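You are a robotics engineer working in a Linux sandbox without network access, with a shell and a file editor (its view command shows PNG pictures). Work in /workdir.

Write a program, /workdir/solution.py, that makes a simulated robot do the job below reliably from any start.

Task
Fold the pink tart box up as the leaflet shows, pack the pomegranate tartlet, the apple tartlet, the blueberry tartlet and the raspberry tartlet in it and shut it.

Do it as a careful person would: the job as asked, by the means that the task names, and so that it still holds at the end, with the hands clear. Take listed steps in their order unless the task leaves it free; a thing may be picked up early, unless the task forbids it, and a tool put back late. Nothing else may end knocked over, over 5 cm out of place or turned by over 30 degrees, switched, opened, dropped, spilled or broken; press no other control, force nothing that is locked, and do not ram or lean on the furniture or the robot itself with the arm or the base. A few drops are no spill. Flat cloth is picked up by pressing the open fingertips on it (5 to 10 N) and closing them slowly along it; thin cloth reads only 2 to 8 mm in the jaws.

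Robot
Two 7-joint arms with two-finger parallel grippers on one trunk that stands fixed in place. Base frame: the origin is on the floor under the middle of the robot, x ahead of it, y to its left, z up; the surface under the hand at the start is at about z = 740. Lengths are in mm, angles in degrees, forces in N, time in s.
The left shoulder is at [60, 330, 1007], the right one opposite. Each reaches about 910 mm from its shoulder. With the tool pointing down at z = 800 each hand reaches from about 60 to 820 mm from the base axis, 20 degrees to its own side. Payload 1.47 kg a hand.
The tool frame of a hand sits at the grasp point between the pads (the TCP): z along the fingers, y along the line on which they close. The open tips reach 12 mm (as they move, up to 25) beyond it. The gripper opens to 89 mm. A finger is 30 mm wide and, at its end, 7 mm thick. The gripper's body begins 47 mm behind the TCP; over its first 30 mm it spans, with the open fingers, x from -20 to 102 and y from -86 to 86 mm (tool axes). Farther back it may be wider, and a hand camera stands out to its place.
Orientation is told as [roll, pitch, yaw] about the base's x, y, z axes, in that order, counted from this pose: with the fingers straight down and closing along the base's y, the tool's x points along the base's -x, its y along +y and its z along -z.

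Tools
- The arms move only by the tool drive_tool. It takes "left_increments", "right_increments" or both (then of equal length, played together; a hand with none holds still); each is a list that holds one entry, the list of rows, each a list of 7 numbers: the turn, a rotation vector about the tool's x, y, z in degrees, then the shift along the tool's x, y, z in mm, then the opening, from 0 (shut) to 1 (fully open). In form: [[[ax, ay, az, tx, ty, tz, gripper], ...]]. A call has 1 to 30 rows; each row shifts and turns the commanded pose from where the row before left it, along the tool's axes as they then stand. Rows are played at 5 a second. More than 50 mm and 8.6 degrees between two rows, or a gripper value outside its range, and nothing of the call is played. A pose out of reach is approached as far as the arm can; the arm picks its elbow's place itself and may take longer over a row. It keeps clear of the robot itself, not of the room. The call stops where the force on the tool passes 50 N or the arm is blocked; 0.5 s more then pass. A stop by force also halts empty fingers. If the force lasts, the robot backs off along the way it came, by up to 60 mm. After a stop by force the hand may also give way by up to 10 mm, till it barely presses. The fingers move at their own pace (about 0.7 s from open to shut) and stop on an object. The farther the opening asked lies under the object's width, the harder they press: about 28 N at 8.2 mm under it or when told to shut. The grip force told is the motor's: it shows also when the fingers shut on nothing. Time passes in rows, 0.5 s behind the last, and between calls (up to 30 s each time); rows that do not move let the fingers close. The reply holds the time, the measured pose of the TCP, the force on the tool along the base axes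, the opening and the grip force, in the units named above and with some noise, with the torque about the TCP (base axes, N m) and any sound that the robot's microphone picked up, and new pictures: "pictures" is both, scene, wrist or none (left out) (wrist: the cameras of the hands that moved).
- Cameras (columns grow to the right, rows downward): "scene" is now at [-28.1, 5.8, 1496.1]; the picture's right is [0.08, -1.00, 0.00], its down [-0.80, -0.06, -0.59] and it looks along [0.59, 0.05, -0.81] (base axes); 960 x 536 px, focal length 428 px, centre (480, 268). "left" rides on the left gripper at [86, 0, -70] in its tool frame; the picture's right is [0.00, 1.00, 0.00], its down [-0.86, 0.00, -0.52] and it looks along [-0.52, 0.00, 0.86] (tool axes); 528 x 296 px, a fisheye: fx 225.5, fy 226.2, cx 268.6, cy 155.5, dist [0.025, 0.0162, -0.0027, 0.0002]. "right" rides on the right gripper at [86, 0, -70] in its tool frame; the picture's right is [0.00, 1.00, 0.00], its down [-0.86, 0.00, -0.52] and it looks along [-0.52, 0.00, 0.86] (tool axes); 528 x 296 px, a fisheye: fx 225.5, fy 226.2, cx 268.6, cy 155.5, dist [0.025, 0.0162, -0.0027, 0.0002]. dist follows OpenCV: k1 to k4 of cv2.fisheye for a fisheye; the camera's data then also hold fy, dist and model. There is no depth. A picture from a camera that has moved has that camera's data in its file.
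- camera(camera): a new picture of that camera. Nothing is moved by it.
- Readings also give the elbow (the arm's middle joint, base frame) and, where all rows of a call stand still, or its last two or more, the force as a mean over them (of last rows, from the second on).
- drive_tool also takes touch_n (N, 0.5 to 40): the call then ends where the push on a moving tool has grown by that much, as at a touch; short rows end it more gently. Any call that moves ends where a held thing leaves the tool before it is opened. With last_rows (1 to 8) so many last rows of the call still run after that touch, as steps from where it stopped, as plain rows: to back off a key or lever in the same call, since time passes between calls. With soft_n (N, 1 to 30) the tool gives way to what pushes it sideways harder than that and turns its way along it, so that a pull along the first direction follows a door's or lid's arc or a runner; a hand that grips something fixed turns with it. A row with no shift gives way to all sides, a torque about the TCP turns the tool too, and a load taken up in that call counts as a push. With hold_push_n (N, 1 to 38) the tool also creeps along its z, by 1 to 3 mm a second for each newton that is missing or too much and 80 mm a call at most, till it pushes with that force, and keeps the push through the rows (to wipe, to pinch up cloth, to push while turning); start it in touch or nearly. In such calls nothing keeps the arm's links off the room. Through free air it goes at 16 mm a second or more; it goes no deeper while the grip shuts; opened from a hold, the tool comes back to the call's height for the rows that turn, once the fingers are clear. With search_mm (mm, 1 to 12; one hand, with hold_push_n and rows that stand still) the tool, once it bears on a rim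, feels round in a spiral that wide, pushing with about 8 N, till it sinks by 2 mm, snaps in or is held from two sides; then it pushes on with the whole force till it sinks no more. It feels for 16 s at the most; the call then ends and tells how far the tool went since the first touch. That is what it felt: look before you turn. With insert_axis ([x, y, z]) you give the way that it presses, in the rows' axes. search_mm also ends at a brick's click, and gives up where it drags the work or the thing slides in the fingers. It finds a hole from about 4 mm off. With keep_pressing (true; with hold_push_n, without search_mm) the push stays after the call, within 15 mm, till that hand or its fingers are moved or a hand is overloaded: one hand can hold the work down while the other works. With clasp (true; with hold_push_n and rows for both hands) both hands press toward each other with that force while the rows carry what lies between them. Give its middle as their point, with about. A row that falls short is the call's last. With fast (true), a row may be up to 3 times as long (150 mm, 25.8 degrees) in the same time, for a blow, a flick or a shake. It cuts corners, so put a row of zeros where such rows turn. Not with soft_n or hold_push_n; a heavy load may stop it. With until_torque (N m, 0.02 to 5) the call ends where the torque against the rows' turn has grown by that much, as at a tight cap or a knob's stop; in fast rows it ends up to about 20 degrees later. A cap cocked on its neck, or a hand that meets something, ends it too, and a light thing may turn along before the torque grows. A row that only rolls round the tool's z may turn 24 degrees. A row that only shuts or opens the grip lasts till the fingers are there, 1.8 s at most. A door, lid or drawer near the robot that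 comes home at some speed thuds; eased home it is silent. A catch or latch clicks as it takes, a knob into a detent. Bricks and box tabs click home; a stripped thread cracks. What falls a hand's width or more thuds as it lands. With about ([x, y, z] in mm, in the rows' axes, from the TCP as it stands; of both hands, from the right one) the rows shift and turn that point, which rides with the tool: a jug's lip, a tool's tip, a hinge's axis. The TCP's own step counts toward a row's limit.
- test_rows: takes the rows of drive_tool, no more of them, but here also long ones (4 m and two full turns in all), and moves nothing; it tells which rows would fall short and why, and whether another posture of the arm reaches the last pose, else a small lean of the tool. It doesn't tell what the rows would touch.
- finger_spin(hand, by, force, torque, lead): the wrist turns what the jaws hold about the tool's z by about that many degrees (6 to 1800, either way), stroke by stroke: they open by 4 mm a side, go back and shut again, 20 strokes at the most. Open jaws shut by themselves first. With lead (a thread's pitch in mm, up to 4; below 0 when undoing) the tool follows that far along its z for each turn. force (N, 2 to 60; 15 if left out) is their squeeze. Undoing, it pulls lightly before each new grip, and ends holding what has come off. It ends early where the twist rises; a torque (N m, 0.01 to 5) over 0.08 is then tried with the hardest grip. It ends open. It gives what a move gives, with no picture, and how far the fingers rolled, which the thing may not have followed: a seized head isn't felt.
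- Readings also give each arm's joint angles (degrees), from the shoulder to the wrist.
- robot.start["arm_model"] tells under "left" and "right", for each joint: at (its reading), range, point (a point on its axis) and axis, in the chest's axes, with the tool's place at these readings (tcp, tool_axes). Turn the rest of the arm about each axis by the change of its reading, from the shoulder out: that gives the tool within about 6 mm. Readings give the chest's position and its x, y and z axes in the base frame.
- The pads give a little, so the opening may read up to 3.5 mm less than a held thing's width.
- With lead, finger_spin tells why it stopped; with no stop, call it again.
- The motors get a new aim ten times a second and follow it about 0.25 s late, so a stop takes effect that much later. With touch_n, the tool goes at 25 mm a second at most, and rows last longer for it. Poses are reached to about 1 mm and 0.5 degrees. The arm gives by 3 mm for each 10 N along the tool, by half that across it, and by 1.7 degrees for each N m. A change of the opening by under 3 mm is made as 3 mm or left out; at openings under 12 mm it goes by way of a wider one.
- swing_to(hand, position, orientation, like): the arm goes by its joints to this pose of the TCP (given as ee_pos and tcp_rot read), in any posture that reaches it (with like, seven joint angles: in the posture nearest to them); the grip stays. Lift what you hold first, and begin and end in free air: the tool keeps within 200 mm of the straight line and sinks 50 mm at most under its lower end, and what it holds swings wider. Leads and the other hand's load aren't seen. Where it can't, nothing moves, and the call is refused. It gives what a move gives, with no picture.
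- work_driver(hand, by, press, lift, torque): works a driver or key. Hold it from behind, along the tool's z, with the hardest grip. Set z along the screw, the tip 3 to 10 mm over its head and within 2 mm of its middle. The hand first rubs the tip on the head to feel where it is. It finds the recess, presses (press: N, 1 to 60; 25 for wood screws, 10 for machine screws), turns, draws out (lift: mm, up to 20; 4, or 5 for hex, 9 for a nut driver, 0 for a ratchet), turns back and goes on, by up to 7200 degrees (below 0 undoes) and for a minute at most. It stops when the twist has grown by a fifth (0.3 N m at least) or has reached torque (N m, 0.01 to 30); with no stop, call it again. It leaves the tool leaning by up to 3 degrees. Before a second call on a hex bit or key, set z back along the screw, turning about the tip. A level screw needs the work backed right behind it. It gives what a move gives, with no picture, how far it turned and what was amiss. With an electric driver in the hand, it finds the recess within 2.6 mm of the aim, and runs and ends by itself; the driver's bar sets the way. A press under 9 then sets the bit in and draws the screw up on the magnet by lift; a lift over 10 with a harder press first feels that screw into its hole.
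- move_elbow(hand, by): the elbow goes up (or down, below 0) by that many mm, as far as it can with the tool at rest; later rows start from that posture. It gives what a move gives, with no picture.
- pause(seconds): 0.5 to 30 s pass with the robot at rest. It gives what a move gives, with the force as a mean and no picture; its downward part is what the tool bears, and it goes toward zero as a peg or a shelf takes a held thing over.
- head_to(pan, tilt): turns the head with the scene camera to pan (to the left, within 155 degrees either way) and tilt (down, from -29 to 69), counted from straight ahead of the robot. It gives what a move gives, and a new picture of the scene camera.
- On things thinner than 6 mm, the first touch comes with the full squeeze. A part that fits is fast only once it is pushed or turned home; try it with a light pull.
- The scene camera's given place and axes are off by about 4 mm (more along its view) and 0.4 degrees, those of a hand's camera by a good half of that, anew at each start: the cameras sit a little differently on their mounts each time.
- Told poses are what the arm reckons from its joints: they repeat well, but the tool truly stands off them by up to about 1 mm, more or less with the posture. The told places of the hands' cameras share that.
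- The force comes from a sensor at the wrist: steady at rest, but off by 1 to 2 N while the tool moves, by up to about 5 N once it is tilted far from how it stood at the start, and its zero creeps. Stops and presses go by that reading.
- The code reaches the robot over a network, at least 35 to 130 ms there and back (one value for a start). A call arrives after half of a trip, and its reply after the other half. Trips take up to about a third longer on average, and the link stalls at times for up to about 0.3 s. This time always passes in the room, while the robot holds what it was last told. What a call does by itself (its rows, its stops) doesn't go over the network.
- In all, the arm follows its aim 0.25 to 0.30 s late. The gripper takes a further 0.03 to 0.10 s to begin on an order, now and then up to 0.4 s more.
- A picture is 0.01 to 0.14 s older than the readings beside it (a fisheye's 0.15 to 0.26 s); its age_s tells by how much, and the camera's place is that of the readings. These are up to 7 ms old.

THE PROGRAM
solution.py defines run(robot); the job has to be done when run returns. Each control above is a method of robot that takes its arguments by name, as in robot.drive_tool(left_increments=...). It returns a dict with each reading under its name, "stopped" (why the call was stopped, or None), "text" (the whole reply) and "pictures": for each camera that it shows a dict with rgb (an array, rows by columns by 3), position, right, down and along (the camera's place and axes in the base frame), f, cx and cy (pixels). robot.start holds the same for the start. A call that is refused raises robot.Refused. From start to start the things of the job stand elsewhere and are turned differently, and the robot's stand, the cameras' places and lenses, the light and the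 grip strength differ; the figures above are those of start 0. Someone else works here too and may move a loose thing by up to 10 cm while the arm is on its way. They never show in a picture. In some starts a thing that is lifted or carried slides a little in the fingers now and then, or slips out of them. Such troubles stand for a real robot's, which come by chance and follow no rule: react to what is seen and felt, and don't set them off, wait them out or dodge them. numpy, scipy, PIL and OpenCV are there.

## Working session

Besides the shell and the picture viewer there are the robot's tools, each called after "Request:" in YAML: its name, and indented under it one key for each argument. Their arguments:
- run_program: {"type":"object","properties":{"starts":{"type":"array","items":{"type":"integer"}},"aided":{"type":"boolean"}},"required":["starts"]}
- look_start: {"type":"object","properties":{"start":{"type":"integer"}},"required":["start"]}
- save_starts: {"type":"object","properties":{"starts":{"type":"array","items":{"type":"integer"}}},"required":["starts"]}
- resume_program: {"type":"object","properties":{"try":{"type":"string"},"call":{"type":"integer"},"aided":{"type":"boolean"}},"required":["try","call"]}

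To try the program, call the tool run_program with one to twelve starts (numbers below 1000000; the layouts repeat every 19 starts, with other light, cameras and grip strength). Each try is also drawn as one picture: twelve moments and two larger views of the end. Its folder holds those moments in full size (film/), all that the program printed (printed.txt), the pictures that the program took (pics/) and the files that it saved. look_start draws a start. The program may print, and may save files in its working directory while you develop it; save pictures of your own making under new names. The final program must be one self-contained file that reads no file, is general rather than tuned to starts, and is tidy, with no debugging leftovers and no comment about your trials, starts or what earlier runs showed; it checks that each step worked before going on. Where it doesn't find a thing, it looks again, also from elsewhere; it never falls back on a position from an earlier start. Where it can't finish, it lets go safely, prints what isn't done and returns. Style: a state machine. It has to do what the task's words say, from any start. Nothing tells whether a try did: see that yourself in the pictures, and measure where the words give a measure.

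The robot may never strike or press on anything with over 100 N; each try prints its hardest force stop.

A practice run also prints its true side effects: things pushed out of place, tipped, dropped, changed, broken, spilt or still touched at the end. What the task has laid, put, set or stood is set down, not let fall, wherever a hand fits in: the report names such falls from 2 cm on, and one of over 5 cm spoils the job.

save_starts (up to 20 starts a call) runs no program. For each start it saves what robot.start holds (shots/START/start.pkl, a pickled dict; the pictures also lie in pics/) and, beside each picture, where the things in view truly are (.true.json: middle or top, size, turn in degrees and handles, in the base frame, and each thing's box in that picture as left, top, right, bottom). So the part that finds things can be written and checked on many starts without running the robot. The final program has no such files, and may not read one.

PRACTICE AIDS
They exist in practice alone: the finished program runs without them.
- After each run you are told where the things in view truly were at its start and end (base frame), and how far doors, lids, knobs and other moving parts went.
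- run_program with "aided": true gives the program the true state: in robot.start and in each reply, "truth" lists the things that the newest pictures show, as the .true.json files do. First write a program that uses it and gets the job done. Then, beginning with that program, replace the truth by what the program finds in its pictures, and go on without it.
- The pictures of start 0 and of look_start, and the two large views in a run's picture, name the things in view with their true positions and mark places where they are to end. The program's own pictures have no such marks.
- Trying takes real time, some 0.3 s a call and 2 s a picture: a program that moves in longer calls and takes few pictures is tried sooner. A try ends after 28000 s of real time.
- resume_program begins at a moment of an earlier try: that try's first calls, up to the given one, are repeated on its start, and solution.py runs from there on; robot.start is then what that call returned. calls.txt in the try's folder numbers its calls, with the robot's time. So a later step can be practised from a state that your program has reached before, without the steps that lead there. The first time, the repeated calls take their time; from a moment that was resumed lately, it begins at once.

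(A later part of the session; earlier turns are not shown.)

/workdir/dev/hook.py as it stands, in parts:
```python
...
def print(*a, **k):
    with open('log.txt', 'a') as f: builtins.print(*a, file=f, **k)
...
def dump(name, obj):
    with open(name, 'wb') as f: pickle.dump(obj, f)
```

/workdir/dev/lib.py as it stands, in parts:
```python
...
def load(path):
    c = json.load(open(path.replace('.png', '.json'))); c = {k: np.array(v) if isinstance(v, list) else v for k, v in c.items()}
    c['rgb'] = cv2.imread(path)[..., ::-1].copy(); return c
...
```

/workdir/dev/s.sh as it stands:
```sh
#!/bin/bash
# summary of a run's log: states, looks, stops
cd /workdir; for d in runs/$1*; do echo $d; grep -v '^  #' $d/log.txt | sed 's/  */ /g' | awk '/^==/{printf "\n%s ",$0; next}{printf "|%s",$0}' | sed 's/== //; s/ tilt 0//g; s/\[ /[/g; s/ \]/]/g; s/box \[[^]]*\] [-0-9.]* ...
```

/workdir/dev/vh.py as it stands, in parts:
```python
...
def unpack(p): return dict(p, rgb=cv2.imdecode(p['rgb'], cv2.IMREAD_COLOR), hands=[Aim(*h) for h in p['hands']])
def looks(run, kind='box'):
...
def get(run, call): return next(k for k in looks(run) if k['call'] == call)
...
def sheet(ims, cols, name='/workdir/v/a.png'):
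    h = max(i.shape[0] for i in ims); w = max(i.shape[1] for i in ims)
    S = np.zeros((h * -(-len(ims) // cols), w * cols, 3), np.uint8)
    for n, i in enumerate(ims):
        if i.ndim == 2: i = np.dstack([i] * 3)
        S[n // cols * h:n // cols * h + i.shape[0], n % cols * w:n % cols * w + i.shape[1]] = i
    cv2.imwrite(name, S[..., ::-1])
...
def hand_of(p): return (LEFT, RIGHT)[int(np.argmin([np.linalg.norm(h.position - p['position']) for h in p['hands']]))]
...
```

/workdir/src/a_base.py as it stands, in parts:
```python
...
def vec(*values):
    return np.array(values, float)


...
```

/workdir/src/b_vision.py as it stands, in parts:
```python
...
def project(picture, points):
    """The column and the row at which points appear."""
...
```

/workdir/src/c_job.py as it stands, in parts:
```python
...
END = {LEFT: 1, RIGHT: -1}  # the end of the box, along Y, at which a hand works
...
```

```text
truly, at the start (base frame, mm): pink tart box middle [338.0, 87.0, 741.0], turned 3.0 degrees; pomegranate tartlet middle [570.0, 183.0, 761.0], turned -90.0 degrees; pink tart box inside top [338.0, 89.0, 743.0], turned 3.0 degrees; apple tartlet middle [570.0, 91.0, 761.0], turned -50.0 degrees; blueberry tartlet middle [569.0, -1.0, 761.0], turned -10.0 degrees; raspberry tartlet middle [568.0, -93.0, 761.0], turned 30.0 degrees; pink tart box right lid wing middle [429.0, 325.0, 741.0], turned to 0.0 degrees (shut 90.0, open 0.0); pink tart box right back ear middle [444.0, 209.0, 741.0], turned to 0.0 degrees (shut 90.0, open 0.0); pink tart box lid middle [327.0, 317.0, 741.0], turned to 0.0 degrees (shut 90.0, open 0.0); lolly stick middle [470.0, 510.0, 795.0], turned -90.0 degrees; pink tart box back wall middle [332.0, 205.0, 741.0], turned to -0.0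 degrees (shut 90.0, open 0.0); lolly stick middle [520.0, 510.0, 795.0], turned -90.0 degrees; pink tart box lid flap middle [322.0, 424.0, 741.0], turned to 0.0 degrees (shut 90.0, open 0.0); pink tart box right side middle [450.0, 93.0, 741.0], turned to 0.0 degrees (shut 90.0, open 0.0); pink tart box inner wall middle [346.0, -87.0, 741.0], turned to 0.0 degrees (shut 90.0, open 0.0); lolly stick middle [470.0, 555.0, 795.0], turned -90.0 degrees
truly, at the end (base frame, mm): pink tart box middle [359.0, -44.0, 741.0], turned 0.0 degrees; pomegranate tartlet middle [328.0, -11.0, 756.0], turned 180.0 degrees; pink tart box inside top [359.0, -42.0, 743.0], turned 0.0 degrees; apple tartlet middle [325.0, -80.0, 756.0], turned -45.0 degrees; blueberry tartlet middle [397.0, -81.0, 756.0], turned -90.0 degrees; raspberry tartlet middle [396.0, -9.0, 756.0], turned 52.0 degrees; lolly stick middle [470.0, 510.0, 795.0], turned -90.0 degrees; lolly stick middle [520.0, 510.0, 795.0], turned -90.0 degrees; lolly stick middle [470.0, 555.0, 795.0], turned -90.0 degrees; lolly stick middle [520.0, 555.0, 795.0], turned -90.0 degrees; stand post middle [470.0, 600.0, 793.0], turned -90.0 degrees; stand post middle [520.0, 600.0, 793.0], turned -90.0 degrees; yellow mould lid middle [388.0, 522.0, 750.0], turned -90.0 degrees; drying block middle [495.0, 555.0, 753.0], turned -90.0 degrees; red mould lid middle [310.0, 522.0, 750.0], turned -90.0 degrees; blue mould lid middle [388.0, 600.0, 750.0], turned -90.0 degrees
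truly, parts that move: pink tart box right lid wing turns from 90 (shut) to 0 (open) degrees: 0 at the start, 0 to 144.1 on the way, 92.9 at the end; pink tart box right back ear turns from 90 (shut) to 0 (open) degrees: 0 at the start, -44.9 to 159.1 on the way, 89.4 at the end; pink tart box lid turns from 90 (shut) to 0 (open) degrees: 0 at the start, -2.9 to 92 on the way, 92 at the end; pink tart box back wall turns from 90 (shut) to 0 (open) degrees: -0 at the start, -0 to 90.5 on the way, 87.5 at the end; pink tart box lid flap turns from 90 (shut) to 0 (open) degrees: 0 at the start, 0 to 98.9 on the way, 87.6 at the end; pink tart box right side turns from 90 (shut) to 0 (open) degrees: 0 at the start, 0 to 150.9 on the way, 89.9 at the end; pink tart box inner wall turns from 90 (shut) to 0 (open) degrees: 0 at the start, 0 to 111.7 on the way, 94.4 at the end; pink tart box left back ear turns from 90 (shut) to 0 (open) degrees: 0 at the start, -66.5 to 158.4 on the way, 89.5 at the end

start 139: the program ran to its end; ended at 1049 s after 637 calls; force stops 0; side effects: none; picture: runs/033_start139/film.png
truly, at the start (base frame, mm): pink tart box middle [427.0, -1.0, 741.0], turned 17.0 degrees; pomegranate tartlet middle [642.0, 79.0, 761.0], turned -88.0 degrees; pink tart box inside top [426.0, 0.0, 743.0], turned 17.0 degrees; apple tartlet middle [644.0, -13.0, 761.0], turned -48.0 degrees; blueberry tartlet middle [647.0, -105.0, 761.0], turned -8.0 degrees; raspberry tartlet middle [650.0, -197.0, 761.0], turned 32.0 degrees; pink tart box inner wall middle [478.0, -168.0, 741.0], turned to 0.0 degrees (shut 90.0, open 0.0); pink tart box back wall middle [392.0, 111.0, 741.0], turned to -0.0 degrees (shut 90.0, open 0.0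); pink tart box right back ear middle [499.0, 143.0, 741.0], turned to 0.0 degrees (shut 90.0, open 0.0); pink tart box wall top middle [470.0, -141.0, 741.0], turned to -0.0 degrees (shut 90.0, open 0.0); pink tart box right front ear middle [568.0, -80.0, 741.0], turned to -0.0 degrees (shut 90.0, open 0.0); pink tart box right lid wing middle [455.0, 251.0, 741.0], turned to 0.0 degrees (shut 90.0, open 0.0); pink tart box lid middle [359.0, 218.0, 741.0], turned to 0.0 degrees (shut 90.0, open 0.0); tart board middle [646.0, -59.0, 744.0], turned -88.0 degrees; pink tart box front wall middle [461.0, -113.0, 741.0], turned to -0.0 degrees (shut 90.0, open 0.0); pink tart box right side middle [534.0, 32.0, 741.0], turned to 0.0 degrees (shut 90.0, open 0.0)
truly, at the end (base frame, mm): pink tart box middle [431.0, -148.0, 741.0], turned 0.0 degrees; pomegranate tartlet middle [395.0, -112.0, 756.0], turned -169.0 degrees; pink tart box inside top [431.0, -146.0, 743.0], turned 0.0 degrees; apple tartlet middle [394.0, -181.0, 756.0], turned -34.0 degrees; blueberry tartlet middle [647.0, -105.0, 761.0], turned -8.0 degrees; raspberry tartlet middle [650.0, -197.0, 761.0], turned 32.0 degrees; lolly stick middle [520.0, 410.0, 795.0], turned -90.0 degrees; lolly stick middle [520.0, 455.0, 795.0], turned -90.0 degrees; lolly stick middle [570.0, 410.0, 795.0], turned -90.0 degrees; lolly stick middle [570.0, 455.0, 795.0], turned -90.0 degrees; stand post middle [520.0, 500.0, 793.0], turned -90.0 degrees; stand post middle [570.0, 500.0, 793.0], turned -90.0 degrees; yellow mould lid middle [438.0, 422.0, 750.0], turned -90.0 degrees; drying block middle [545.0, 455.0, 753.0], turned -90.0 degrees; blue mould lid middle [438.0, 500.0, 750.0], turned -90.0 degrees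; red mould lid middle [360.0, 422.0, 750.0], turned -90.0 degrees
truly, parts that move: pink tart box inner wall turns from 90 (shut) to 0 (open) degrees: 0 at the start, 0 to 112.9 on the way, 93.7 at the end; pink tart box back wall turns from 90 (shut) to 0 (open) degrees: -0 at the start, -0 to 35.3 on the way, 35.3 at the end; pink tart box right back ear turns from 90 (shut) to 0 (open) degrees: 0 at the start, -27.9 to 158.9 on the way, 87.1 at the end; pink tart box wall top turns from 90 (shut) to 0 (open) degrees: -0 at the start, -0 to 98.1 on the way, 85.5 at the end; pink tart box right front ear turns from 90 (shut) to 0 (open) degrees: -0 at the start, -27.9 to 159.3 on the way, 89.6 at the end; pink tart box right lid wing turns from 90 (shut) to 0 (open) degrees: 0 at the start, 0 to 141.3 on the way, 92.3 at the end; pink tart box lid turns from 90 (shut) to 0 (open) degrees: 0 at the start, -2.8 to 15.1 on the way, 1.5 at the end; pink tart box front wall turns from 90 (shut) to 0 (open) degrees: -0 at the start, -0 to 90.5 on the way, 89.5 at the end

start 140: the program ran to its end; ended at 647 s after 309 calls; force stops 0; side effects: none; picture: runs/033_start140/film.png
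truly, at the start (base frame, mm): pink tart box middle [409.0, -185.0, 741.0], turned -5.0 degrees; pomegranate tartlet middle [598.0, -9.0, 761.0], turned -94.0 degrees; pink tart box inside top [409.0, -183.0, 743.0], turned -5.0 degrees; apple tartlet middle [592.0, -101.0, 761.0], turned -54.0 degrees; blueberry tartlet middle [587.0, -193.0, 761.0], turned -14.0 degrees; raspberry tartlet middle [581.0, -284.0, 761.0], turned 26.0 degrees; pink tart box right lid wing middle [532.0, 37.0, 741.0], turned to 0.0 degrees (shut 90.0, open 0.0); pink tart box lid flap middle [440.0, 150.0, 741.0], turned to 0.0 degrees (shut 90.0, open 0.0); pink tart box lid middle [430.0, 43.0, 741.0], turned to 0.0 degrees (shut 90.0, open 0.0); lolly stick middle [520.0, 310.0, 795.0], turned -90.0 degrees; pink tart box inner wall middle [393.0, -359.0, 741.0], turned to 0.0 degrees (shut 90.0, open 0.0); lolly stick middle [470.0, 310.0, 795.0], turned -90.0 degrees; pink tart box wall top middle [395.0, -331.0, 741.0], turned to -0.0 degrees (shut 90.0, open 0.0); pink tart box right back ear middle [531.0, -79.0, 741.0], turned to 0.0 degrees (shut 90.0, open 0.0); leaflet middle [766.0, -45.0, 873.0], turned -90.0 degrees; pink tart box front wall middle [398.0, -302.0, 741.0], turned to -0.0 degrees (shut 90.0, open 0.0)
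truly, at the end (base frame, mm): pink tart box middle [384.0, -243.0, 741.0], turned 0.0 degrees; pomegranate tartlet middle [347.0, -202.0, 756.0], turned -169.0 degrees; pink tart box inside top [384.0, -241.0, 743.0], turned 0.0 degrees; apple tartlet middle [348.0, -277.0, 756.0], turned -34.0 degrees; blueberry tartlet middle [419.0, -275.0, 756.0], turned -76.0 degrees; raspberry tartlet middle [418.0, -209.0, 756.0], turned 66.0 degrees; lolly stick middle [470.0, 355.0, 795.0], turned -90.0 degrees; lolly stick middle [520.0, 355.0, 795.0], turned -90.0 degrees; lolly stick middle [470.0, 310.0, 795.0], turned -90.0 degrees; stand post middle [470.0, 400.0, 793.0], turned -90.0 degrees; lolly stick middle [520.0, 310.0, 795.0], turned -90.0 degrees; stand post middle [520.0, 400.0, 793.0], turned -90.0 degrees; pink tart box wall top middle [384.0, -331.0, 793.0], turned to 87.4 degrees (shut 90.0, open 0.0); drying block middle [495.0, 355.0, 753.0], turned -90.0 degrees; pink tart box right front ear middle [441.0, -331.0, 767.0], turned to 89.6 degrees (shut 90.0, open 0.0); blue mould lid middle [388.0, 400.0, 750.0], turned -90.0 degrees
truly, parts that move: pink tart box right lid wing turns from 90 (shut) to 0 (open) degrees: 0 at the start, 0 to 142.6 on the way, 91.9 at the end; pink tart box lid flap turns from 90 (shut) to 0 (open) degrees: 0 at the start, 0 to 97 on the way, 87.6 at the end; pink tart box lid turns from 90 (shut) to 0 (open) degrees: 0 at the start, -2.5 to 92.1 on the way, 92.1 at the end; pink tart box inner wall turns from 90 (shut) to 0 (open) degrees: 0 at the start, 0 to 110.7 on the way, 91.8 at the end; pink tart box wall top turns from 90 (shut) to 0 (open) degrees: -0 at the start, -0 to 98.2 on the way, 87.4 at the end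; pink tart box right back ear turns from 90 (shut) to 0 (open) degrees: 0 at the start, -42 to 158.9 on the way, 89.4 at the end; pink tart box front wall turns from 90 (shut) to 0 (open) degrees: -0 at the start, -0 to 90.5 on the way, 89.4 at the end; pink tart box right front ear turns from 90 (shut) to 0 (open) degrees: -0 at the start, -42.1 to 159.6 on the way, 89.6 at the end

start 141: the program ran to its end; ended at 662 s after 320 calls; force stops 0; side effects: none; picture: runs/033_start141/film.png
truly, at the start (base frame, mm): pink tart box middle [439.0, -79.0, 741.0], turned 7.0 degrees; pomegranate tartlet middle [702.0, 118.0, 761.0], turned -90.0 degrees; pink tart box inside top [438.0, -77.0, 743.0], turned 7.0 degrees; apple tartlet middle [703.0, 26.0, 761.0], turned -50.0 degrees; blueberry tartlet middle [703.0, -66.0, 761.0], turned -10.0 degrees; raspberry tartlet middle [704.0, -158.0, 761.0], turned 30.0 degrees; pink tart box inner wall middle [461.0, -252.0, 741.0], turned to -0.0 degrees (shut 90.0, open 0.0); pink tart box wall top middle [457.0, -224.0, 741.0], turned to -0.0 degrees (shut 90.0, open 0.0); pink tart box front wall middle [453.0, -195.0, 741.0], turned to -0.0 degrees (shut 90.0, open 0.0); pink tart box left front ear middle [342.0, -209.0, 741.0], turned to -0.0 degrees (shut 90.0, open 0.0); pink tart box lid middle [410.0, 149.0, 741.0], turned to 0.0 degrees (shut 90.0, open 0.0); pink tart box right lid wing middle [511.0, 165.0, 741.0], turned to 0.0 degrees (shut 90.0, open 0.0); pink tart box back wall middle [424.0, 37.0, 741.0], turned to -0.0 degrees (shut 90.0, open 0.0); pink tart box lid flap middle [396.0, 255.0, 741.0], turned to 0.0 degrees (shut 90.0, open 0.0); pink tart box right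 front ear middle [565.0, -181.0, 741.0], turned to -0.0 degrees (shut 90.0, open 0.0); pink tart box left lid wing middle [308.0, 139.0, 741.0], turned to 0.0 degrees (shut 90.0, open 0.0)
truly, at the end (base frame, mm): pink tart box middle [440.0, -192.0, 741.0], turned 0.0 degrees; pomegranate tartlet middle [405.0, -155.0, 756.0], turned -116.0 degrees; pink tart box inside top [440.0, -191.0, 743.0], turned 0.0 degrees; apple tartlet middle [406.0, -225.0, 756.0], turned 20.0 degrees; raspberry tartlet middle [477.0, -154.0, 756.0], turned 56.0 degrees; lolly stick middle [570.0, 405.0, 795.0], turned -90.0 degrees; lolly stick middle [570.0, 360.0, 795.0], turned -90.0 degrees; stand post middle [570.0, 450.0, 793.0], turned -90.0 degrees; lolly stick middle [620.0, 405.0, 795.0], turned -90.0 degrees; lolly stick middle [620.0, 360.0, 795.0], turned -90.0 degrees; yellow mould lid middle [488.0, 372.0, 750.0], turned -90.0 degrees; stand post middle [620.0, 450.0, 793.0], turned -90.0 degrees; blue mould lid middle [488.0, 450.0, 750.0], turned -90.0 degrees; red mould lid middle [410.0, 372.0, 750.0], turned -90.0 degrees; green mould lid middle [410.0, 450.0, 750.0], turned -90.0 degrees; pink tart box wall top middle [440.0, -281.0, 793.0], turned to 90.1 degrees (shut 90.0, open 0.0)
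truly, parts that move: pink tart box inner wall turns from 90 (shut) to 0 (open) degrees: -0 at the start, -0 to 108.8 on the way, 89.1 at the end; pink tart box wall top turns from 90 (shut) to 0 (open) degrees: -0 at the start, -0 to 98.4 on the way, 90.1 at the end; pink tart box front wall turns from 90 (shut) to 0 (open) degrees: -0 at the start, -0 to 90.5 on the way, 89.4 at the end; pink tart box left front ear turns from 90 (shut) to 0 (open) degrees: -0 at the start, -68.4 to 130.5 on the way, 89.6 at the end; pink tart box lid turns from 90 (shut) to 0 (open) degrees: 0 at the start, -2.8 to 92.2 on the way, 92.2 at the end; pink tart box right lid wing turns from 90 (shut) to 0 (open) degrees: 0 at the start, 0 to 140.6 on the way, 91.5 at the end; pink tart box back wall turns from 90 (shut) to 0 (open) degrees: -0 at the start, -0 to 90.5 on the way, 87.5 at the end; pink tart box lid flap turns from 90 (shut) to 0 (open) degrees: 0 at the start, 0 to 97.7 on the way, 87.4 at the end

start 142: the program ran to its end; ended at 676 s after 318 calls; force stops 0; side effects: none; picture: runs/033_start142/film.png
truly, at the start (base frame, mm): pink tart box middle [436.0, 30.0, 741.0], turned -11.0 degrees; pomegranate tartlet middle [655.0, 122.0, 761.0], turned -93.0 degrees; pink tart box inside top [436.0, 32.0, 743.0], turned -11.0 degrees; apple tartlet middle [650.0, 30.0, 761.0], turned -53.0 degrees; blueberry tartlet middle [646.0, -62.0, 761.0], turned -13.0 degrees; raspberry tartlet middle [641.0, -154.0, 761.0], turned 27.0 degrees; pink tart box back wall middle [459.0, 145.0, 741.0], turned to -0.0 degrees (shut 90.0, open 0.0); pink tart box left back ear middle [349.0, 166.0, 741.0], turned to 0.0 degrees (shut 90.0, open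 0.0); pink tart box right front ear middle [523.0, -107.0, 741.0], turned to -0.0 degrees (shut 90.0, open 0.0); pink tart box lid middle [480.0, 255.0, 741.0], turned to 0.0 degrees (shut 90.0, open 0.0); pink tart box right back ear middle [569.0, 123.0, 741.0], turned to 0.0 degrees (shut 90.0, open 0.0); pink tart box left lid wing middle [381.0, 278.0, 741.0], turned to 0.0 degrees (shut 90.0, open 0.0); pink tart box left side middle [326.0, 52.0, 741.0], turned to 0.0 degrees (shut 90.0, open 0.0); pink tart box inner wall middle [402.0, -141.0, 741.0], turned to 0.0 degrees (shut 90.0, open 0.0); pink tart box right lid wing middle [581.0, 239.0, 741.0], turned to 0.0 degrees (shut 90.0, open 0.0); pink tart box right side middle [546.0, 9.0, 741.0], turned to 0.0 degrees (shut 90.0, open 0.0)
truly, at the end (base frame, mm): pink tart box middle [430.0, -142.0, 741.0], turned 0.0 degrees; pomegranate tartlet middle [395.0, -109.0, 756.0], turned -121.0 degrees; pink tart box inside top [430.0, -140.0, 743.0], turned 0.0 degrees; apple tartlet middle [394.0, -176.0, 756.0], turned -34.0 degrees; blueberry tartlet middle [467.0, -178.0, 756.0], turned -79.0 degrees; raspberry tartlet middle [465.0, -108.0, 756.0], turned 56.0 degrees; lolly stick middle [520.0, 410.0, 795.0], turned -90.0 degrees; lolly stick middle [520.0, 455.0, 795.0], turned -90.0 degrees; lolly stick middle [570.0, 410.0, 795.0], turned -90.0 degrees; lolly stick middle [570.0, 455.0, 795.0], turned -90.0 degrees; stand post middle [520.0, 500.0, 793.0], turned -90.0 degrees; stand post middle [570.0, 500.0, 793.0], turned -90.0 degrees; yellow mould lid middle [438.0, 422.0, 750.0], turned -90.0 degrees; drying block middle [545.0, 455.0, 753.0], turned -90.0 degrees; blue mould lid middle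 [438.0, 500.0, 750.0], turned -90.0 degrees; red mould lid middle [360.0, 422.0, 750.0], turned -90.0 degrees
truly, parts that move: pink tart box back wall turns from 90 (shut) to 0 (open) degrees: -0 at the start, -0 to 90.5 on the way, 87.5 at the end; pink tart box left back ear turns from 90 (shut) to 0 (open) degrees: 0 at the start, -71.5 to 126.3 on the way, 89.4 at the end; pink tart box right front ear turns from 90 (shut) to 0 (open) degrees: -0 at the start, -51.1 to 157.4 on the way, 89.6 at the end; pink tart box lid turns from 90 (shut) to 0 (open) degrees: 0 at the start, -1.8 to 92.2 on the way, 92.2 at the end; pink tart box right back ear turns from 90 (shut) to 0 (open) degrees: 0 at the start, -51 to 158.4 on the way, 89.5 at the end; pink tart box left lid wing turns from 90 (shut) to 0 (open) degrees: 0 at the start, 0 to 134.7 on the way, 91.4 at the end; pink tart box left side turns from 90 (shut) to 0 (open) degrees: 0 at the start, 0 to 158.7 on the way, 89.5 at the end; pink tart box inner wall turns from 90 (shut) to 0 (open) degrees: 0 at the start, 0 to 111 on the way, 89.9 at the end

start 144: the program ran to its end; ended at 1142 s after 632 calls; force stops 0; side effects: none; picture: runs/033_start144/film.png
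truly, at the start (base frame, mm): pink tart box middle [453.0, -51.0, 741.0], turned 30.0 degrees; pomegranate tartlet middle [679.0, 264.0, 761.0], turned -87.0 degrees; pink tart box inside top [453.0, -50.0, 743.0], turned 30.0 degrees; apple tartlet middle [683.0, 172.0, 761.0], turned -47.0 degrees; blueberry tartlet middle [687.0, 80.0, 761.0], turned -7.0 degrees; raspberry tartlet middle [692.0, -12.0, 761.0], turned 33.0 degrees; pink tart box right lid wing middle [426.0, 201.0, 741.0], turned to 0.0 degrees (shut 90.0, open 0.0); lolly stick middle [570.0, 460.0, 795.0], turned -90.0 degrees; pink tart box right back ear middle [493.0, 106.0, 741.0], turned to 0.0 degrees (shut 90.0, open 0.0); lolly stick middle [620.0, 460.0, 795.0], turned -90.0 degrees; pink tart box lid middle [339.0, 148.0, 741.0], turned to -0.0 degrees (shut 90.0, open 0.0); lolly stick middle [570.0, 505.0, 795.0], turned -90.0 degrees; pink tart box lid flap middle [286.0, 241.0, 741.0], turned to 0.0 degrees (shut 90.0, open 0.0); pink tart box left side middle [356.0, -107.0, 741.0], turned to 0.0 degrees (shut 90.0, open 0.0); yellow mould lid middle [488.0, 472.0, 750.0], turned -90.0 degrees; pink tart box back wall middle [395.0, 50.0, 741.0], turned to -0.0 degrees (shut 90.0, open 0.0)
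truly, at the end (base frame, mm): pink tart box middle [443.0, -93.0, 741.0], turned 0.0 degrees; pomegranate tartlet middle [407.0, -61.0, 756.0], turned -126.0 degrees; pink tart box inside top [443.0, -91.0, 743.0], turned 0.0 degrees; apple tartlet middle [407.0, -129.0, 756.0], turned 11.0 degrees; blueberry tartlet middle [687.0, 80.0, 761.0], turned -7.0 degrees; raspberry tartlet middle [692.0, -12.0, 761.0], turned 33.0 degrees; lolly stick middle [570.0, 460.0, 795.0], turned -90.0 degrees; lolly stick middle [570.0, 505.0, 795.0], turned -90.0 degrees; pink tart box lid flap middle [445.0, 175.0, 895.0], turned to 63.5 degrees (shut 90.0, open 0.0); lolly stick middle [620.0, 460.0, 795.0], turned -90.0 degrees; lolly stick middle [620.0, 505.0, 795.0], turned -90.0 degrees; yellow mould lid middle [488.0, 472.0, 750.0], turned -90.0 degrees; red mould lid middle [410.0, 472.0, 750.0], turned -90.0 degrees; stand post middle [570.0, 550.0, 793.0], turned -90.0 degrees; blue mould lid middle [488.0, 550.0, 750.0], turned -90.0 degrees; stand post middle [620.0, 550.0, 793.0], turned -90.0 degrees
truly, parts that move: pink tart box right lid wing turns from 90 (shut) to 0 (open) degrees: 0 at the start, 0 to 137.4 on the way, 90.4 at the end; pink tart box right back ear turns from 90 (shut) to 0 (open) degrees: 0 at the start, -36.6 to 158.7 on the way, 86.7 at the end; pink tart box lid turns from 90 (shut) to 0 (open) degrees: -0 at the start, -3 to 16 on the way, 2.2 at the end; pink tart box lid flap turns from 90 (shut) to 0 (open) degrees: 0 at the start, 0 to 76.6 on the way, 63.5 at the end; pink tart box left side turns from 90 (shut) to 0 (open) degrees: 0 at the start, 0 to 158.4 on the way, 90 at the end; pink tart box back wall turns from 90 (shut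) to 0 (open) degrees: -0 at the start, -0 to 34.6 on the way, 34.6 at the end; pink tart box left back ear turns from 90 (shut) to 0 (open) degrees: 0 at the start, -70.7 to 129 on the way, 86 at the end; pink tart box front wall turns from 90 (shut) to 0 (open) degrees: -0 at the start, -0 to 90.5 on the way, 89.4 at the end

start 145: the program ran to its end; ended at 641 s after 307 calls; force stops 0; side effects: none; picture: runs/033_start145/film.png
truly, at the start (base frame, mm): pink tart box middle [364.0, -140.0, 741.0], turned 0.0 degrees; pomegranate tartlet middle [599.0, 0.0, 761.0], turned -91.0 degrees; pink tart box inside top [364.0, -138.0, 743.0], turned 0.0 degrees; apple tartlet middle [598.0, -92.0, 761.0], turned -51.0 degrees; blueberry tartlet middle [596.0, -184.0, 761.0], turned -11.0 degrees; raspberry tartlet middle [595.0, -276.0, 761.0], turned 29.0 degrees; pink tart box right lid wing middle [465.0, 93.0, 741.0], turned to 0.0 degrees (shut 90.0, open 0.0); lolly stick middle [520.0, 310.0, 795.0], turned -90.0 degrees; lolly stick middle [470.0, 310.0, 795.0], turned -90.0 degrees; pink tart box right back ear middle [475.0, -23.0, 741.0], turned to 0.0 degrees (shut 90.0, open 0.0); pink tart box lid middle [363.0, 89.0, 741.0], turned to 0.0 degrees (shut 90.0, open 0.0); pink tart box inner wall middle [364.0, -315.0, 741.0], turned to 0.0 degrees (shut 90.0, open 0.0); pink tart box wall top middle [364.0, -286.0, 741.0], turned to -0.0 degrees (shut 90.0, open 0.0); pink tart box back wall middle [363.0, -23.0, 741.0], turned to -0.0 degrees (shut 90.0, open 0.0); pink tart box lid flap middle [363.0, 197.0, 741.0], turned to 0.0 degrees (shut 90.0, open 0.0); pink tart box right front ear middle [476.0, -257.0, 741.0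], turned to -0.0 degrees (shut 90.0, open 0.0)
truly, at the end (base frame, mm): pink tart box middle [389.0, -246.0, 741.0], turned 0.0 degrees; pomegranate tartlet middle [355.0, -210.0, 756.0], turned -167.0 degrees; pink tart box inside top [389.0, -244.0, 743.0], turned 0.0 degrees; apple tartlet middle [355.0, -280.0, 756.0], turned -33.0 degrees; blueberry tartlet middle [425.0, -280.0, 756.0], turned -72.0 degrees; raspberry tartlet middle [424.0, -209.0, 756.0], turned 70.0 degrees; lolly stick middle [470.0, 355.0, 795.0], turned -90.0 degrees; lolly stick middle [520.0, 355.0, 795.0], turned -90.0 degrees; lolly stick middle [470.0, 310.0, 795.0], turned -90.0 degrees; stand post middle [470.0, 400.0, 793.0], turned -90.0 degrees; lolly stick middle [520.0, 310.0, 795.0], turned -90.0 degrees; stand post middle [520.0, 400.0, 793.0], turned -90.0 degrees; pink tart box wall top middle [389.0, -334.0, 793.0], turned to 86.7 degrees (shut 90.0, open 0.0); drying block middle [495.0, 355.0, 753.0], turned -90.0 degrees; pink tart box right front ear middle [446.0, -334.0, 767.0], turned to 89.6 degrees (shut 90.0, open 0.0); blue mould lid middle [388.0, 400.0, 750.0], turned -90.0 degrees
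truly, parts that move: pink tart box right lid wing turns from 90 (shut) to 0 (open) degrees: 0 at the start, 0 to 142.4 on the way, 91 at the end; pink tart box right back ear turns from 90 (shut) to 0 (open) degrees: 0 at the start, -51.5 to 160.1 on the way, 89.5 at the end; pink tart box lid turns from 90 (shut) to 0 (open) degrees: 0 at the start, -2.8 to 92.4 on the way, 92.4 at the end; pink tart box inner wall turns from 90 (shut) to 0 (open) degrees: 0 at the start, 0 to 110.5 on the way, 92.5 at the end; pink tart box wall top turns from 90 (shut) to 0 (open) degrees: -0 at the start, -0 to 98.6 on the way, 86.7 at the end; pink tart box back wall turns from 90 (shut) to 0 (open) degrees: -0 at the start, -0 to 90.5 on the way, 87.5 at the end; pink tart box lid flap turns from 90 (shut) to 0 (open) degrees: 0 at the start, 0 to 103.8 on the way, 87.3 at the end; pink tart box right front ear turns from 90 (shut) to 0 (open) degrees: -0 at the start, -51.5 to 159.9 on the way, 89.6 at the end

start 146: the program ran to its end; ended at 664 s after 315 calls; force stops 0; side effects: none; picture: runs/033_start146/film.png
truly, at the start (base frame, mm): pink tart box middle [440.0, -36.0, 741.0], turned 17.0 degrees; pomegranate tartlet middle [687.0, 85.0, 761.0], turned -92.0 degrees; pink tart box inside top [440.0, -34.0, 743.0], turned 17.0 degrees; apple tartlet middle [684.0, -7.0, 761.0], turned -52.0 degrees; blueberry tartlet middle [681.0, -99.0, 761.0], turned -12.0 degrees; raspberry tartlet middle [677.0, -191.0, 761.0], turned 28.0 degrees; pink tart box back wall middle [405.0, 76.0, 741.0], turned to -0.0 degrees (shut 90.0, open 0.0); pink tart box right back ear middle [512.0, 109.0, 741.0], turned to 0.0 degrees (shut 90.0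, open 0.0); pink tart box inner wall middle [492.0, -202.0, 741.0], turned to -0.0 degrees (shut 90.0, open 0.0); pink tart box lid middle [372.0, 183.0, 741.0], turned to -0.0 degrees (shut 90.0, open 0.0); pink tart box right lid wing middle [468.0, 217.0, 741.0], turned to 0.0 degrees (shut 90.0, open 0.0); pink tart box wall top middle [484.0, -175.0, 741.0], turned to -0.0 degrees (shut 90.0, open 0.0); pink tart box front wall middle [475.0, -148.0, 741.0], turned to -0.0 degrees (shut 90.0, open 0.0); pink tart box left front ear middle [368.0, -181.0, 741.0], turned to -0.0 degrees (shut 90.0, open 0.0); pink tart box right side middle [547.0, -2.0, 741.0], turned to 0.0 degrees (shut 90.0, open 0.0); pink tart box left back ear middle [298.0, 42.0, 741.0], turned to 0.0 degrees (shut 90.0, open 0.0)
truly, at the end (base frame, mm): pink tart box middle [444.0, -143.0, 741.0], turned 0.0 degrees; pomegranate tartlet middle [408.0, -108.0, 756.0], turned -118.0 degrees; pink tart box inside top [444.0, -142.0, 743.0], turned 0.0 degrees; apple tartlet middle [408.0, -177.0, 756.0], turned -34.0 degrees; blueberry tartlet middle [478.0, -178.0, 756.0], turned -79.0 degrees; raspberry tartlet middle [479.0, -109.0, 756.0], turned 56.0 degrees; lolly stick middle [570.0, 410.0, 795.0], turned -90.0 degrees; lolly stick middle [570.0, 455.0, 795.0], turned -90.0 degrees; lolly stick middle [620.0, 410.0, 795.0], turned -90.0 degrees; lolly stick middle [620.0, 455.0, 795.0], turned -90.0 degrees; stand post middle [570.0, 500.0, 793.0], turned -90.0 degrees; yellow mould lid middle [488.0, 422.0, 750.0], turned -90.0 degrees; red mould lid middle [410.0, 422.0, 750.0], turned -90.0 degrees; blue mould lid middle [488.0, 500.0, 750.0], turned -90.0 degrees; stand post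 middle [620.0, 500.0, 793.0], turned -90.0 degrees; green mould lid middle [410.0, 500.0, 750.0], turned -90.0 degrees
truly, parts that move: pink tart box back wall turns from 90 (shut) to 0 (open) degrees: -0 at the start, -0 to 90.5 on the way, 87.5 at the end; pink tart box right back ear turns from 90 (shut) to 0 (open) degrees: 0 at the start, -27.9 to 157.2 on the way, 89.4 at the end; pink tart box inner wall turns from 90 (shut) to 0 (open) degrees: -0 at the start, -0 to 109.8 on the way, 94 at the end; pink tart box lid turns from 90 (shut) to 0 (open) degrees: -0 at the start, -2.1 to 91.9 on the way, 91.9 at the end; pink tart box right lid wing turns from 90 (shut) to 0 (open) degrees: 0 at the start, 0 to 141.8 on the way, 91.3 at the end; pink tart box wall top turns from 90 (shut) to 0 (open) degrees: -0 at the start, -0 to 98 on the way, 85.1 at the end; pink tart box front wall turns from 90 (shut) to 0 (open) degrees: -0 at the start, -0 to 90.6 on the way, 89.5 at the end; pink tart box left front ear turns from 90 (shut) to 0 (open) degrees: -0 at the start, -68.6 to 128.1 on the way, 89.6 at the end

start 147: the program ran to its end; ended at 644 s after 307 calls; force stops 0; side effects: none; picture: runs/033_start147/film.png
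truly, at the start (base frame, mm): pink tart box middle [477.0, -178.0, 741.0], turned 18.0 degrees; pomegranate tartlet middle [677.0, 59.0, 761.0], turned -86.0 degrees; pink tart box inside top [476.0, -176.0, 743.0], turned 18.0 degrees; apple tartlet middle [684.0, -33.0, 761.0], turned -46.0 degrees; blueberry tartlet middle [691.0, -125.0, 761.0], turned -6.0 degrees; raspberry tartlet middle [698.0, -216.0, 761.0], turned 34.0 degrees; pink tart box right lid wing middle [500.0, 75.0, 741.0], turned to 0.0 degrees (shut 90.0, open 0.0); pink tart box lid middle [405.0, 40.0, 741.0], turned to 0.0 degrees (shut 90.0, open 0.0); pink tart box lid flap middle [371.0, 142.0, 741.0], turned to 0.0 degrees (shut 90.0, open 0.0); pink tart box left side middle [370.0, -213.0, 741.0], turned to 0.0 degrees (shut 90.0, open 0.0); pink tart box right back ear middle [546.0, -31.0, 741.0], turned to 0.0 degrees (shut 90.0, open 0.0); pink tart box back wall middle [440.0, -66.0, 741.0], turned to -0.0 degrees (shut 90.0, open 0.0); pink tart box left lid wing middle [307.0, 11.0, 741.0], turned to 0.0 degrees (shut 90.0, open 0.0); pink tart box left front ear middle [407.0, -324.0, 741.0], turned to -0.0 degrees (shut 90.0, open 0.0); pink tart box front wall middle [513.0, -289.0, 741.0], turned to -0.0 degrees (shut 90.0, open 0.0); pink tart box left back ear middle [334.0, -102.0, 741.0], turned to 0.0 degrees (shut 90.0, open 0.0)
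truly, at the end (base frame, mm): pink tart box middle [442.0, -192.0, 741.0], turned 0.0 degrees; pomegranate tartlet middle [405.0, -155.0, 756.0], turned -162.0 degrees; pink tart box inside top [442.0, -190.0, 743.0], turned 0.0 degrees; apple tartlet middle [405.0, -226.0, 756.0], turned -27.0 degrees; blueberry tartlet middle [477.0, -227.0, 756.0], turned -72.0 degrees; raspberry tartlet middle [475.0, -158.0, 756.0], turned 70.0 degrees; lolly stick middle [570.0, 405.0, 795.0], turned -90.0 degrees; lolly stick middle [570.0, 360.0, 795.0], turned -90.0 degrees; stand post middle [570.0, 450.0, 793.0], turned -90.0 degrees; lolly stick middle [620.0, 405.0, 795.0], turned -90.0 degrees; lolly stick middle [620.0, 360.0, 795.0], turned -90.0 degrees; yellow mould lid middle [488.0, 372.0, 750.0], turned -90.0 degrees; blue mould lid middle [488.0, 450.0, 750.0], turned -90.0 degrees; stand post middle [620.0, 450.0, 793.0], turned -90.0 degrees; red mould lid middle [410.0, 372.0, 750.0], turned -90.0 degrees; green mould lid middle [410.0, 450.0, 750.0], turned -90.0 degrees
truly, parts that move: pink tart box right lid wing turns from 90 (shut) to 0 (open) degrees: 0 at the start, 0 to 143.1 on the way, 92.6 at the end; pink tart box lid turns from 90 (shut) to 0 (open) degrees: 0 at the start, -2.8 to 92.3 on the way, 92.3 at the end; pink tart box lid flap turns from 90 (shut) to 0 (open) degrees: 0 at the start, 0 to 99.9 on the way, 87.4 at the end; pink tart box left side turns from 90 (shut) to 0 (open) degrees: 0 at the start, 0 to 158.2 on the way, 89.9 at the end; pink tart box right back ear turns from 90 (shut) to 0 (open) degrees: 0 at the start, -46.1 to 158.3 on the way, 89.5 at the end; pink tart box back wall turns from 90 (shut) to 0 (open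) degrees: -0 at the start, -0 to 90.5 on the way, 87.5 at the end; pink tart box left lid wing turns from 90 (shut) to 0 (open) degrees: 0 at the start, 0 to 132.2 on the way, 89.4 at the end; pink tart box left front ear turns from 90 (shut) to 0 (open) degrees: -0 at the start, -70 to 126.3 on the way, 89.6 at the end
```

```bash
cd /workdir
cat > dev/t.sh <<'E'
#!/bin/bash
# troubles only
cd /workdir; for d in runs/$1*; do echo "--- $d"; grep -v '^  #' $d/log.txt | grep -vE '^==|^   (box|tartlets|corner|mount)|^END|^The box is' | cut -c1-150 | uniq -c | head -${2:-6}
grep '^  #' $d/log.txt | grep 'j\[' | grep -vE 'swing|as was asked|click, click$|move_ .*by[0-9]*$|left the tool' | cut -c1-230 | head -${2:-6}; done
E
chmod +x dev/t.sh; dev/t.sh 033 4; for d in runs/033*; do dev/s.sh ${d#runs/} 200 | grep -E 'check_lid'; done
```

```text
--- runs/033_start135
--- runs/033_start136
--- runs/033_start137
      1 set_sides: stopped in row 18 (left hand): the force on the tool passed its limit at 54 N (the readings are from after the stop); the commanded pose is
  #66 t137 drive R [-68.7 -52.6  27.8] F[-2.   1.3  6.2] o0.0/22.6 e1298 j[-13, 2, 27, 148, 25, 41, -6] stopped in row 18 (left hand): the force on the tool passed its limit at 54 N (the readings are from after the stop); the comm
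--- runs/033_start138
      1 pack: stopped in row 5 (right hand): the held thing left the tool; the commanded pose is now the measured one
--- runs/033_start139
      1 pack: the apple tartlet is not where it was
     19 pack: a tartlet is nowhere to be seen
      1 Not done: stopped at "pack"; packed: pomegranate.
--- runs/033_start140
--- runs/033_start141
--- runs/033_start142
--- runs/033_start144
      6 pack: the apple tartlet is not where it was
      1 pack: a tartlet is nowhere to be seen
     13 pack: the apple tartlet is not where it was
      1 Not done: stopped at "pack"; packed: pomegranate.
--- runs/033_start145
--- runs/033_start146
--- runs/033_start147
check_lid t630 #307 
check_lid t618 #302 
check_lid t674 #324 
check_lid t648 #322 
check_lid t638 #304 
check_lid t653 #315 
check_lid t667 #313 
check_lid t632 #302 
check_lid t654 #310 
check_lid t634 #302 
```

```bash
cd /workdir; for d in runs/033*; do dev/s.sh ${d#runs/} 200 | grep -E '^finish.*\| m' | cut -c1-110; done; dev/s.sh 033_start139 250 | grep '^pack' | head -5;  dev/s.sh 033_start144 250 | grep '^pack' | head -5
cat > /tmp/t.py <<'E'
exec(open('/workdir/dev/vh.py').read())
ims=[]
for run,idx in (('033_start139',(5,6,8)),('033_start144',(6,7,9))):
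    K=looks(run,'tartlets')
    for i in idx:
        k=K[i]; p=unpack(k['picture']); t=k['truth'].get('apple')
        print(run,i,k['call'],t and t['centre'])
        c=project(p,vec(*t['centre']) if t else k['centre']).astype(int)
        im=np.pad(p['rgb'],((80,80),(80,80),(0,0)))[c[1]+10:c[1]+150,c[0]+10:c[0]+150]
        ims.append(cv2.resize(im,None,fx=3,fy=3,interpolation=cv2.INTER_CUBIC))
sheet(ims,3)
E
python /tmp/t.py
```

```text
finish t630 #307 | m4 err [-0.4 0.5] -0.3 back=90 lid=95 flap=88
finish t618 #302 | m5 err [-8.5 3.6] -0.1 back=90 lid=94 flap=88
finish t674 #324 | m3 err [6.4 8.3] 0.2 back=88 lid=96 flap=89
finish t648 #322 | m3 err [-1.3 3.3] -0.0 back=90 lid=93 flap=88
finish t638 #304 | m4 err [1.2 -0.2] -0.1 back=90 lid=94 flap=88
finish t653 #315 | m5 err [-8.9 -1.1] -0.4 back=90 lid=93 flap=62
finish t667 #313 | m3 err [11.9 -0.7] -0.2 back=90 lid=89 flap=89
finish t632 #302 | m4 err [3.1 3.3] 0.6 back=89 lid=96 flap=88
finish t654 #310 | m5 err [-3.6 -2.2] 0.1 back=92 lid=91 flap=89
finish t634 #302 | m4 err [5.2 3.6] -0.4 back=90 lid=92 flap=83
pack t468 #223 | tartlets p[642.1 78.5 8.]e[0.1 -0.5] a[645. -14.2 8.]e[1. -1.2] missing ['b', 'r']| tartlets p[641.9 79.7 8.]e[-0.1 0.7] missing ['a', 'b', 'r']| tartlets p[394.7 -112. 0.]e[-0.3 0.] missing ['a', 'b', 'r']
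pack t503 #243 
pack t503 #243 | tartlets b[647.7 -107.3 8.]e[0.7 -2.3] a[644.8 -13.1 8.]e[0.8 -0.1] missing ['p', 'r']| tartlets a[644.6 -13.4 8.]e[0.6 -0.4] p[746.5 -135.8 0.]e[351.5 -23.8] missing ['b', 'r']| tartlets p[372.5 -146.5 8.]e[-22.5 -34.5] missing ['a'
pack t535 #264 | tartlets r[651.3 -197.8 8.]e[1.3 -0.8] b[648.3 -105.1 8.]e[1.3 -0.1] missing ['p', 'a']| tartlets r[651.3 -196.8 8.]e[1.3 0.2] b[648.3 -104.1 8.]e[1.3 0.9] missing ['p', 'a']| tartlets b[646.8 -109.1 8.]e[-0.2 -4.1] missing ['p', 'a'
pack t562 #283 | tartlets r[649.8 -197.8 8.]e[-0.2 -0.8] b[646.8 -105.1 8.]e[-0.2 -0.1] missing ['p', 'a']| tartlets r[651.3 -196.8 8.]e[1.3 0.2] b[648.3 -104.1 8.]e[1.3 0.9] missing ['p', 'a']| tartlets b[646.8 -107.6 8.]e[-0.2 -2.6] missing ['p', '
pack t504 #258 | tartlets p[678.2 264.5 8.]e[-0.8 0.5] a[682.7 171.8 8.]e[-0.3 -0.2] missing ['b', 'r']| tartlets p[678.1 264. 8.]e[-0.9 -0.] a[682.6 171.5 8.]e[-0.4 -0.5] missing ['b', 'r']| tartlets p[405.7 -60. 0.]e[-1.3 1.] missing ['a', 'b', 'r'
pack t538 #278 
pack t538 #278 | tartlets b[686.8 79.8 8.]e[-0.2 -0.2] a[682.3 172.5 8.]e[-0.7 0.5] missing ['p', 'r']| tartlets b[685.2 79.4 8.]e[-1.8 -0.6] a[682.2 171.9 8.]e[-0.8 -0.1] missing ['p', 'r']| tartlets missing ['p', 'a', 'b', 'r']|pack: the apple tart
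pack t578 #302 | tartlets r[688.9 -13.1 8.]e[-3.1 -1.1] b[684.4 78.1 8.]e[-2.6 -1.9] missing ['p', 'a']| tartlets r[691.9 -13.6 8.]e[-0.1 -1.6] b[687.4 79.2 8.]e[0.4 -0.8] missing ['p', 'a']| tartlets b[685.9 80.1 8.]e[-1.1 0.1] missing ['p', 'a', 'r
pack t610 #320 | tartlets r[690.4 -10.1 8.]e[-1.6 1.9] b[685.9 81.1 8.]e[-1.1 1.1] missing ['p', 'a']| tartlets r[691.9 -12.1 8.]e[-0.1 -0.1] b[687.4 79.2 8.]e[0.4 -0.8] missing ['p', 'a']| tartlets b[687.4 80.1 8.]e[0.4 0.1] missing ['p', 'a', 'r']|
033_start139 5 248 [644.0, -13.0, 761.0]
033_start139 6 259 [394.0, -181.0, 756.0]
033_start139 8 268 [394.0, -181.0, 756.0]
033_start144 6 296 [407.0, -129.0, 756.0]
033_start144 7 306 [407.0, -129.0, 756.0]
033_start144 9 312 [407.0, -129.0, 756.0]
```

View /workdir/v/a.png

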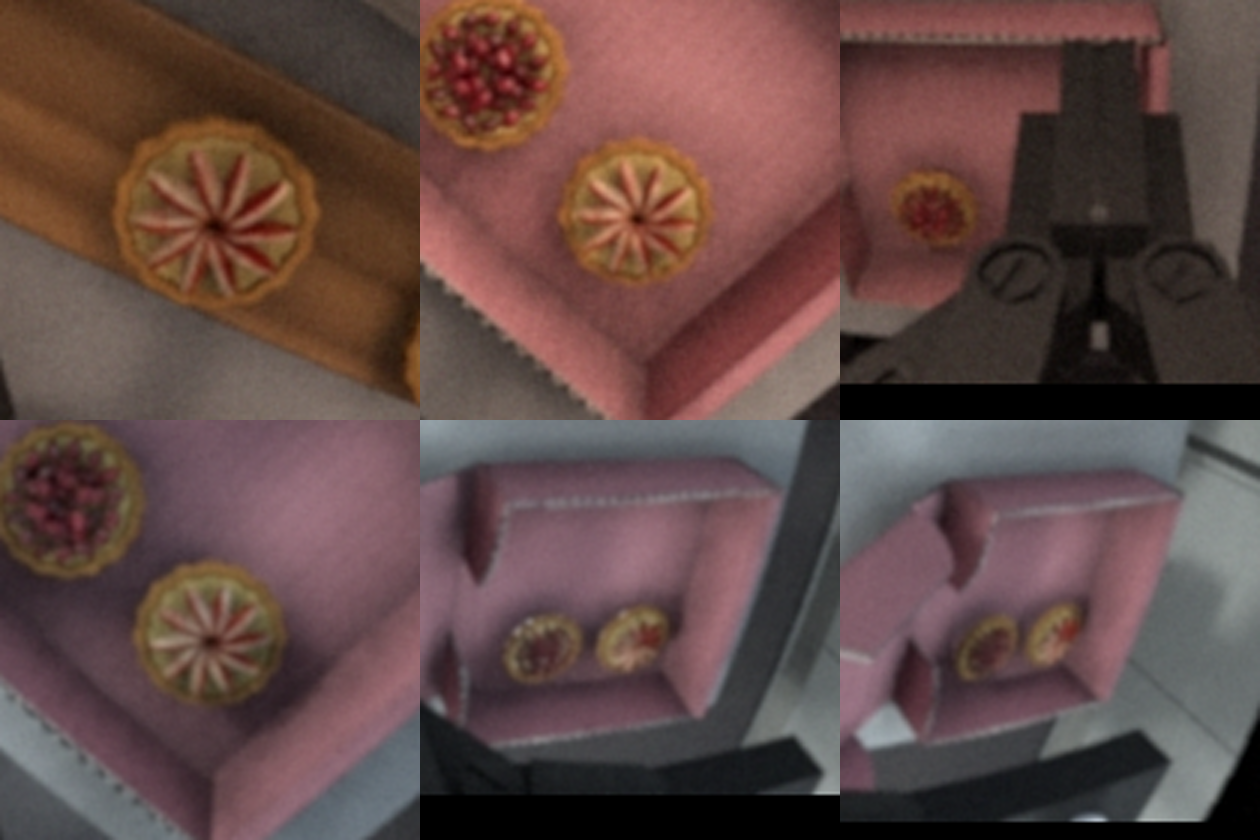

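```bash
cd /workdir; cat > dev/tds.py <<'E'
"""dataset of tartlet looks -> /tmp/tds.pkl"""
exec(open('/workdir/dev/vh.py').read())
D=[]
for d in sorted(glob.glob('/workdir/runs/03[0-9]_*')+glob.glob('/workdir/runs/0[4-9][0-9]_*')):
    run=d.split('/')[-1]
    try: K=looks(run,'tartlets')
    except FileNotFoundError: continue
    for k in K[:26]:
        if k['truth']: D.append(k)
pickle.dump(D,open('/tmp/tds.pkl','wb')); print(len(D))
E
python dev/tds.py; cat > /tmp/t.py <<'E'
exec(open('/workdir/dev/vh.py').read())
np.set_printoptions(precision=2)
D=pickle.load(open('/tmp/tds.pkl','rb'))
from collections import defaultdict
C=defaultdict(list)
for k in D:
    p=unpack(k['picture']); rgb=np.float32(p['rgb'])+2
    plain = rgb[(rgb.sum(axis=2) > 100) & (rgb.max(axis=2) < 1.25 * rgb.min(axis=2))]
    plain2 = rgb[(rgb.sum(axis=2) > 100) & (rgb.max(axis=2) < 1.5 * rgb.min(axis=2))]
    C[k['run'][4:],hand_of(p)[0]].append(np.r_[np.median(plain / plain[:, 1:2], axis=0)[[0,2]], np.median(plain2 / plain2[:, 1:2], axis=0)[[0,2]],len(plain)/1000])
for n,v in C.items():
    v=np.array(v)
    if n[1]=='r': print(n,len(v),np.median(v,0)[:4],v.std(0)[:4],int(v[:,4].min()))
E
python /tmp/t.py
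```

```text
280
('start114', 'r') 6 [1.02 0.98 1.03 0.98] [0.01 0.01 0.02 0.01] 70
('start115', 'r') 6 [0.99 1.06 1.   1.06] [0.01 0.03 0.01 0.03] 71
('start119', 'r') 13 [0.97 1.02 0.98 1.03] [0.   0.01 0.01 0.01] 69
('start121', 'r') 13 [1.   0.98 1.01 0.98] [0.   0.01 0.01 0.01] 71
('start124', 'r') 5 [0.98 1.01 0.98 1.02] [0.   0.   0.01 0.01] 76
('start127', 'r') 10 [0.97 1.02 0.98 1.03] [0.01 0.01 0.02 0.01] 76
('start129', 'r') 6 [0.97 1.06 0.98 1.06] [0.   0.   0.01 0.  ] 68
('start135', 'r') 10 [1.05 1.   1.05 1.  ] [0.01 0.   0.01 0.  ] 53
('start136', 'r') 13 [1.05 0.98 1.05 0.98] [0.01 0.   0.01 0.01] 69
('start137', 'r') 3 [1.04 0.99 1.05 0.99] [0.01 0.01 0.02 0.01] 63
('start138', 'r') 16 [0.99 1.02 1.   1.02] [0.01 0.   0.01 0.01] 73
('start139', 'r') 23 [1.13 0.94 1.15 0.92] [0.   0.   0.01 0.  ] 27
('start140', 'r') 13 [0.99 1.02 1.   1.02] [0.   0.01 0.01 0.01] 69
('start141', 'r') 7 [1.02 1.02 1.02 1.01] [0.01 0.01 0.01 0.01] 75
('start142', 'r') 10 [1.02 1.03 1.03 1.03] [0.   0.02 0.   0.03] 62
('start144', 'r') 11 [0.98 1.   0.99 1.01] [0.   0.   0.   0.01] 100
('start145', 'r') 13 [0.99 0.95 1.   0.95] [0.01 0.01 0.01 0.01] 61
('start146', 'r') 10 [0.92 1.05 0.93 1.05] [0.01 0.02 0.01 0.02] 66
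('start147', 'r') 13 [1.05 0.93 1.06 0.93] [0.01 0.   0.01 0.01] 65
```

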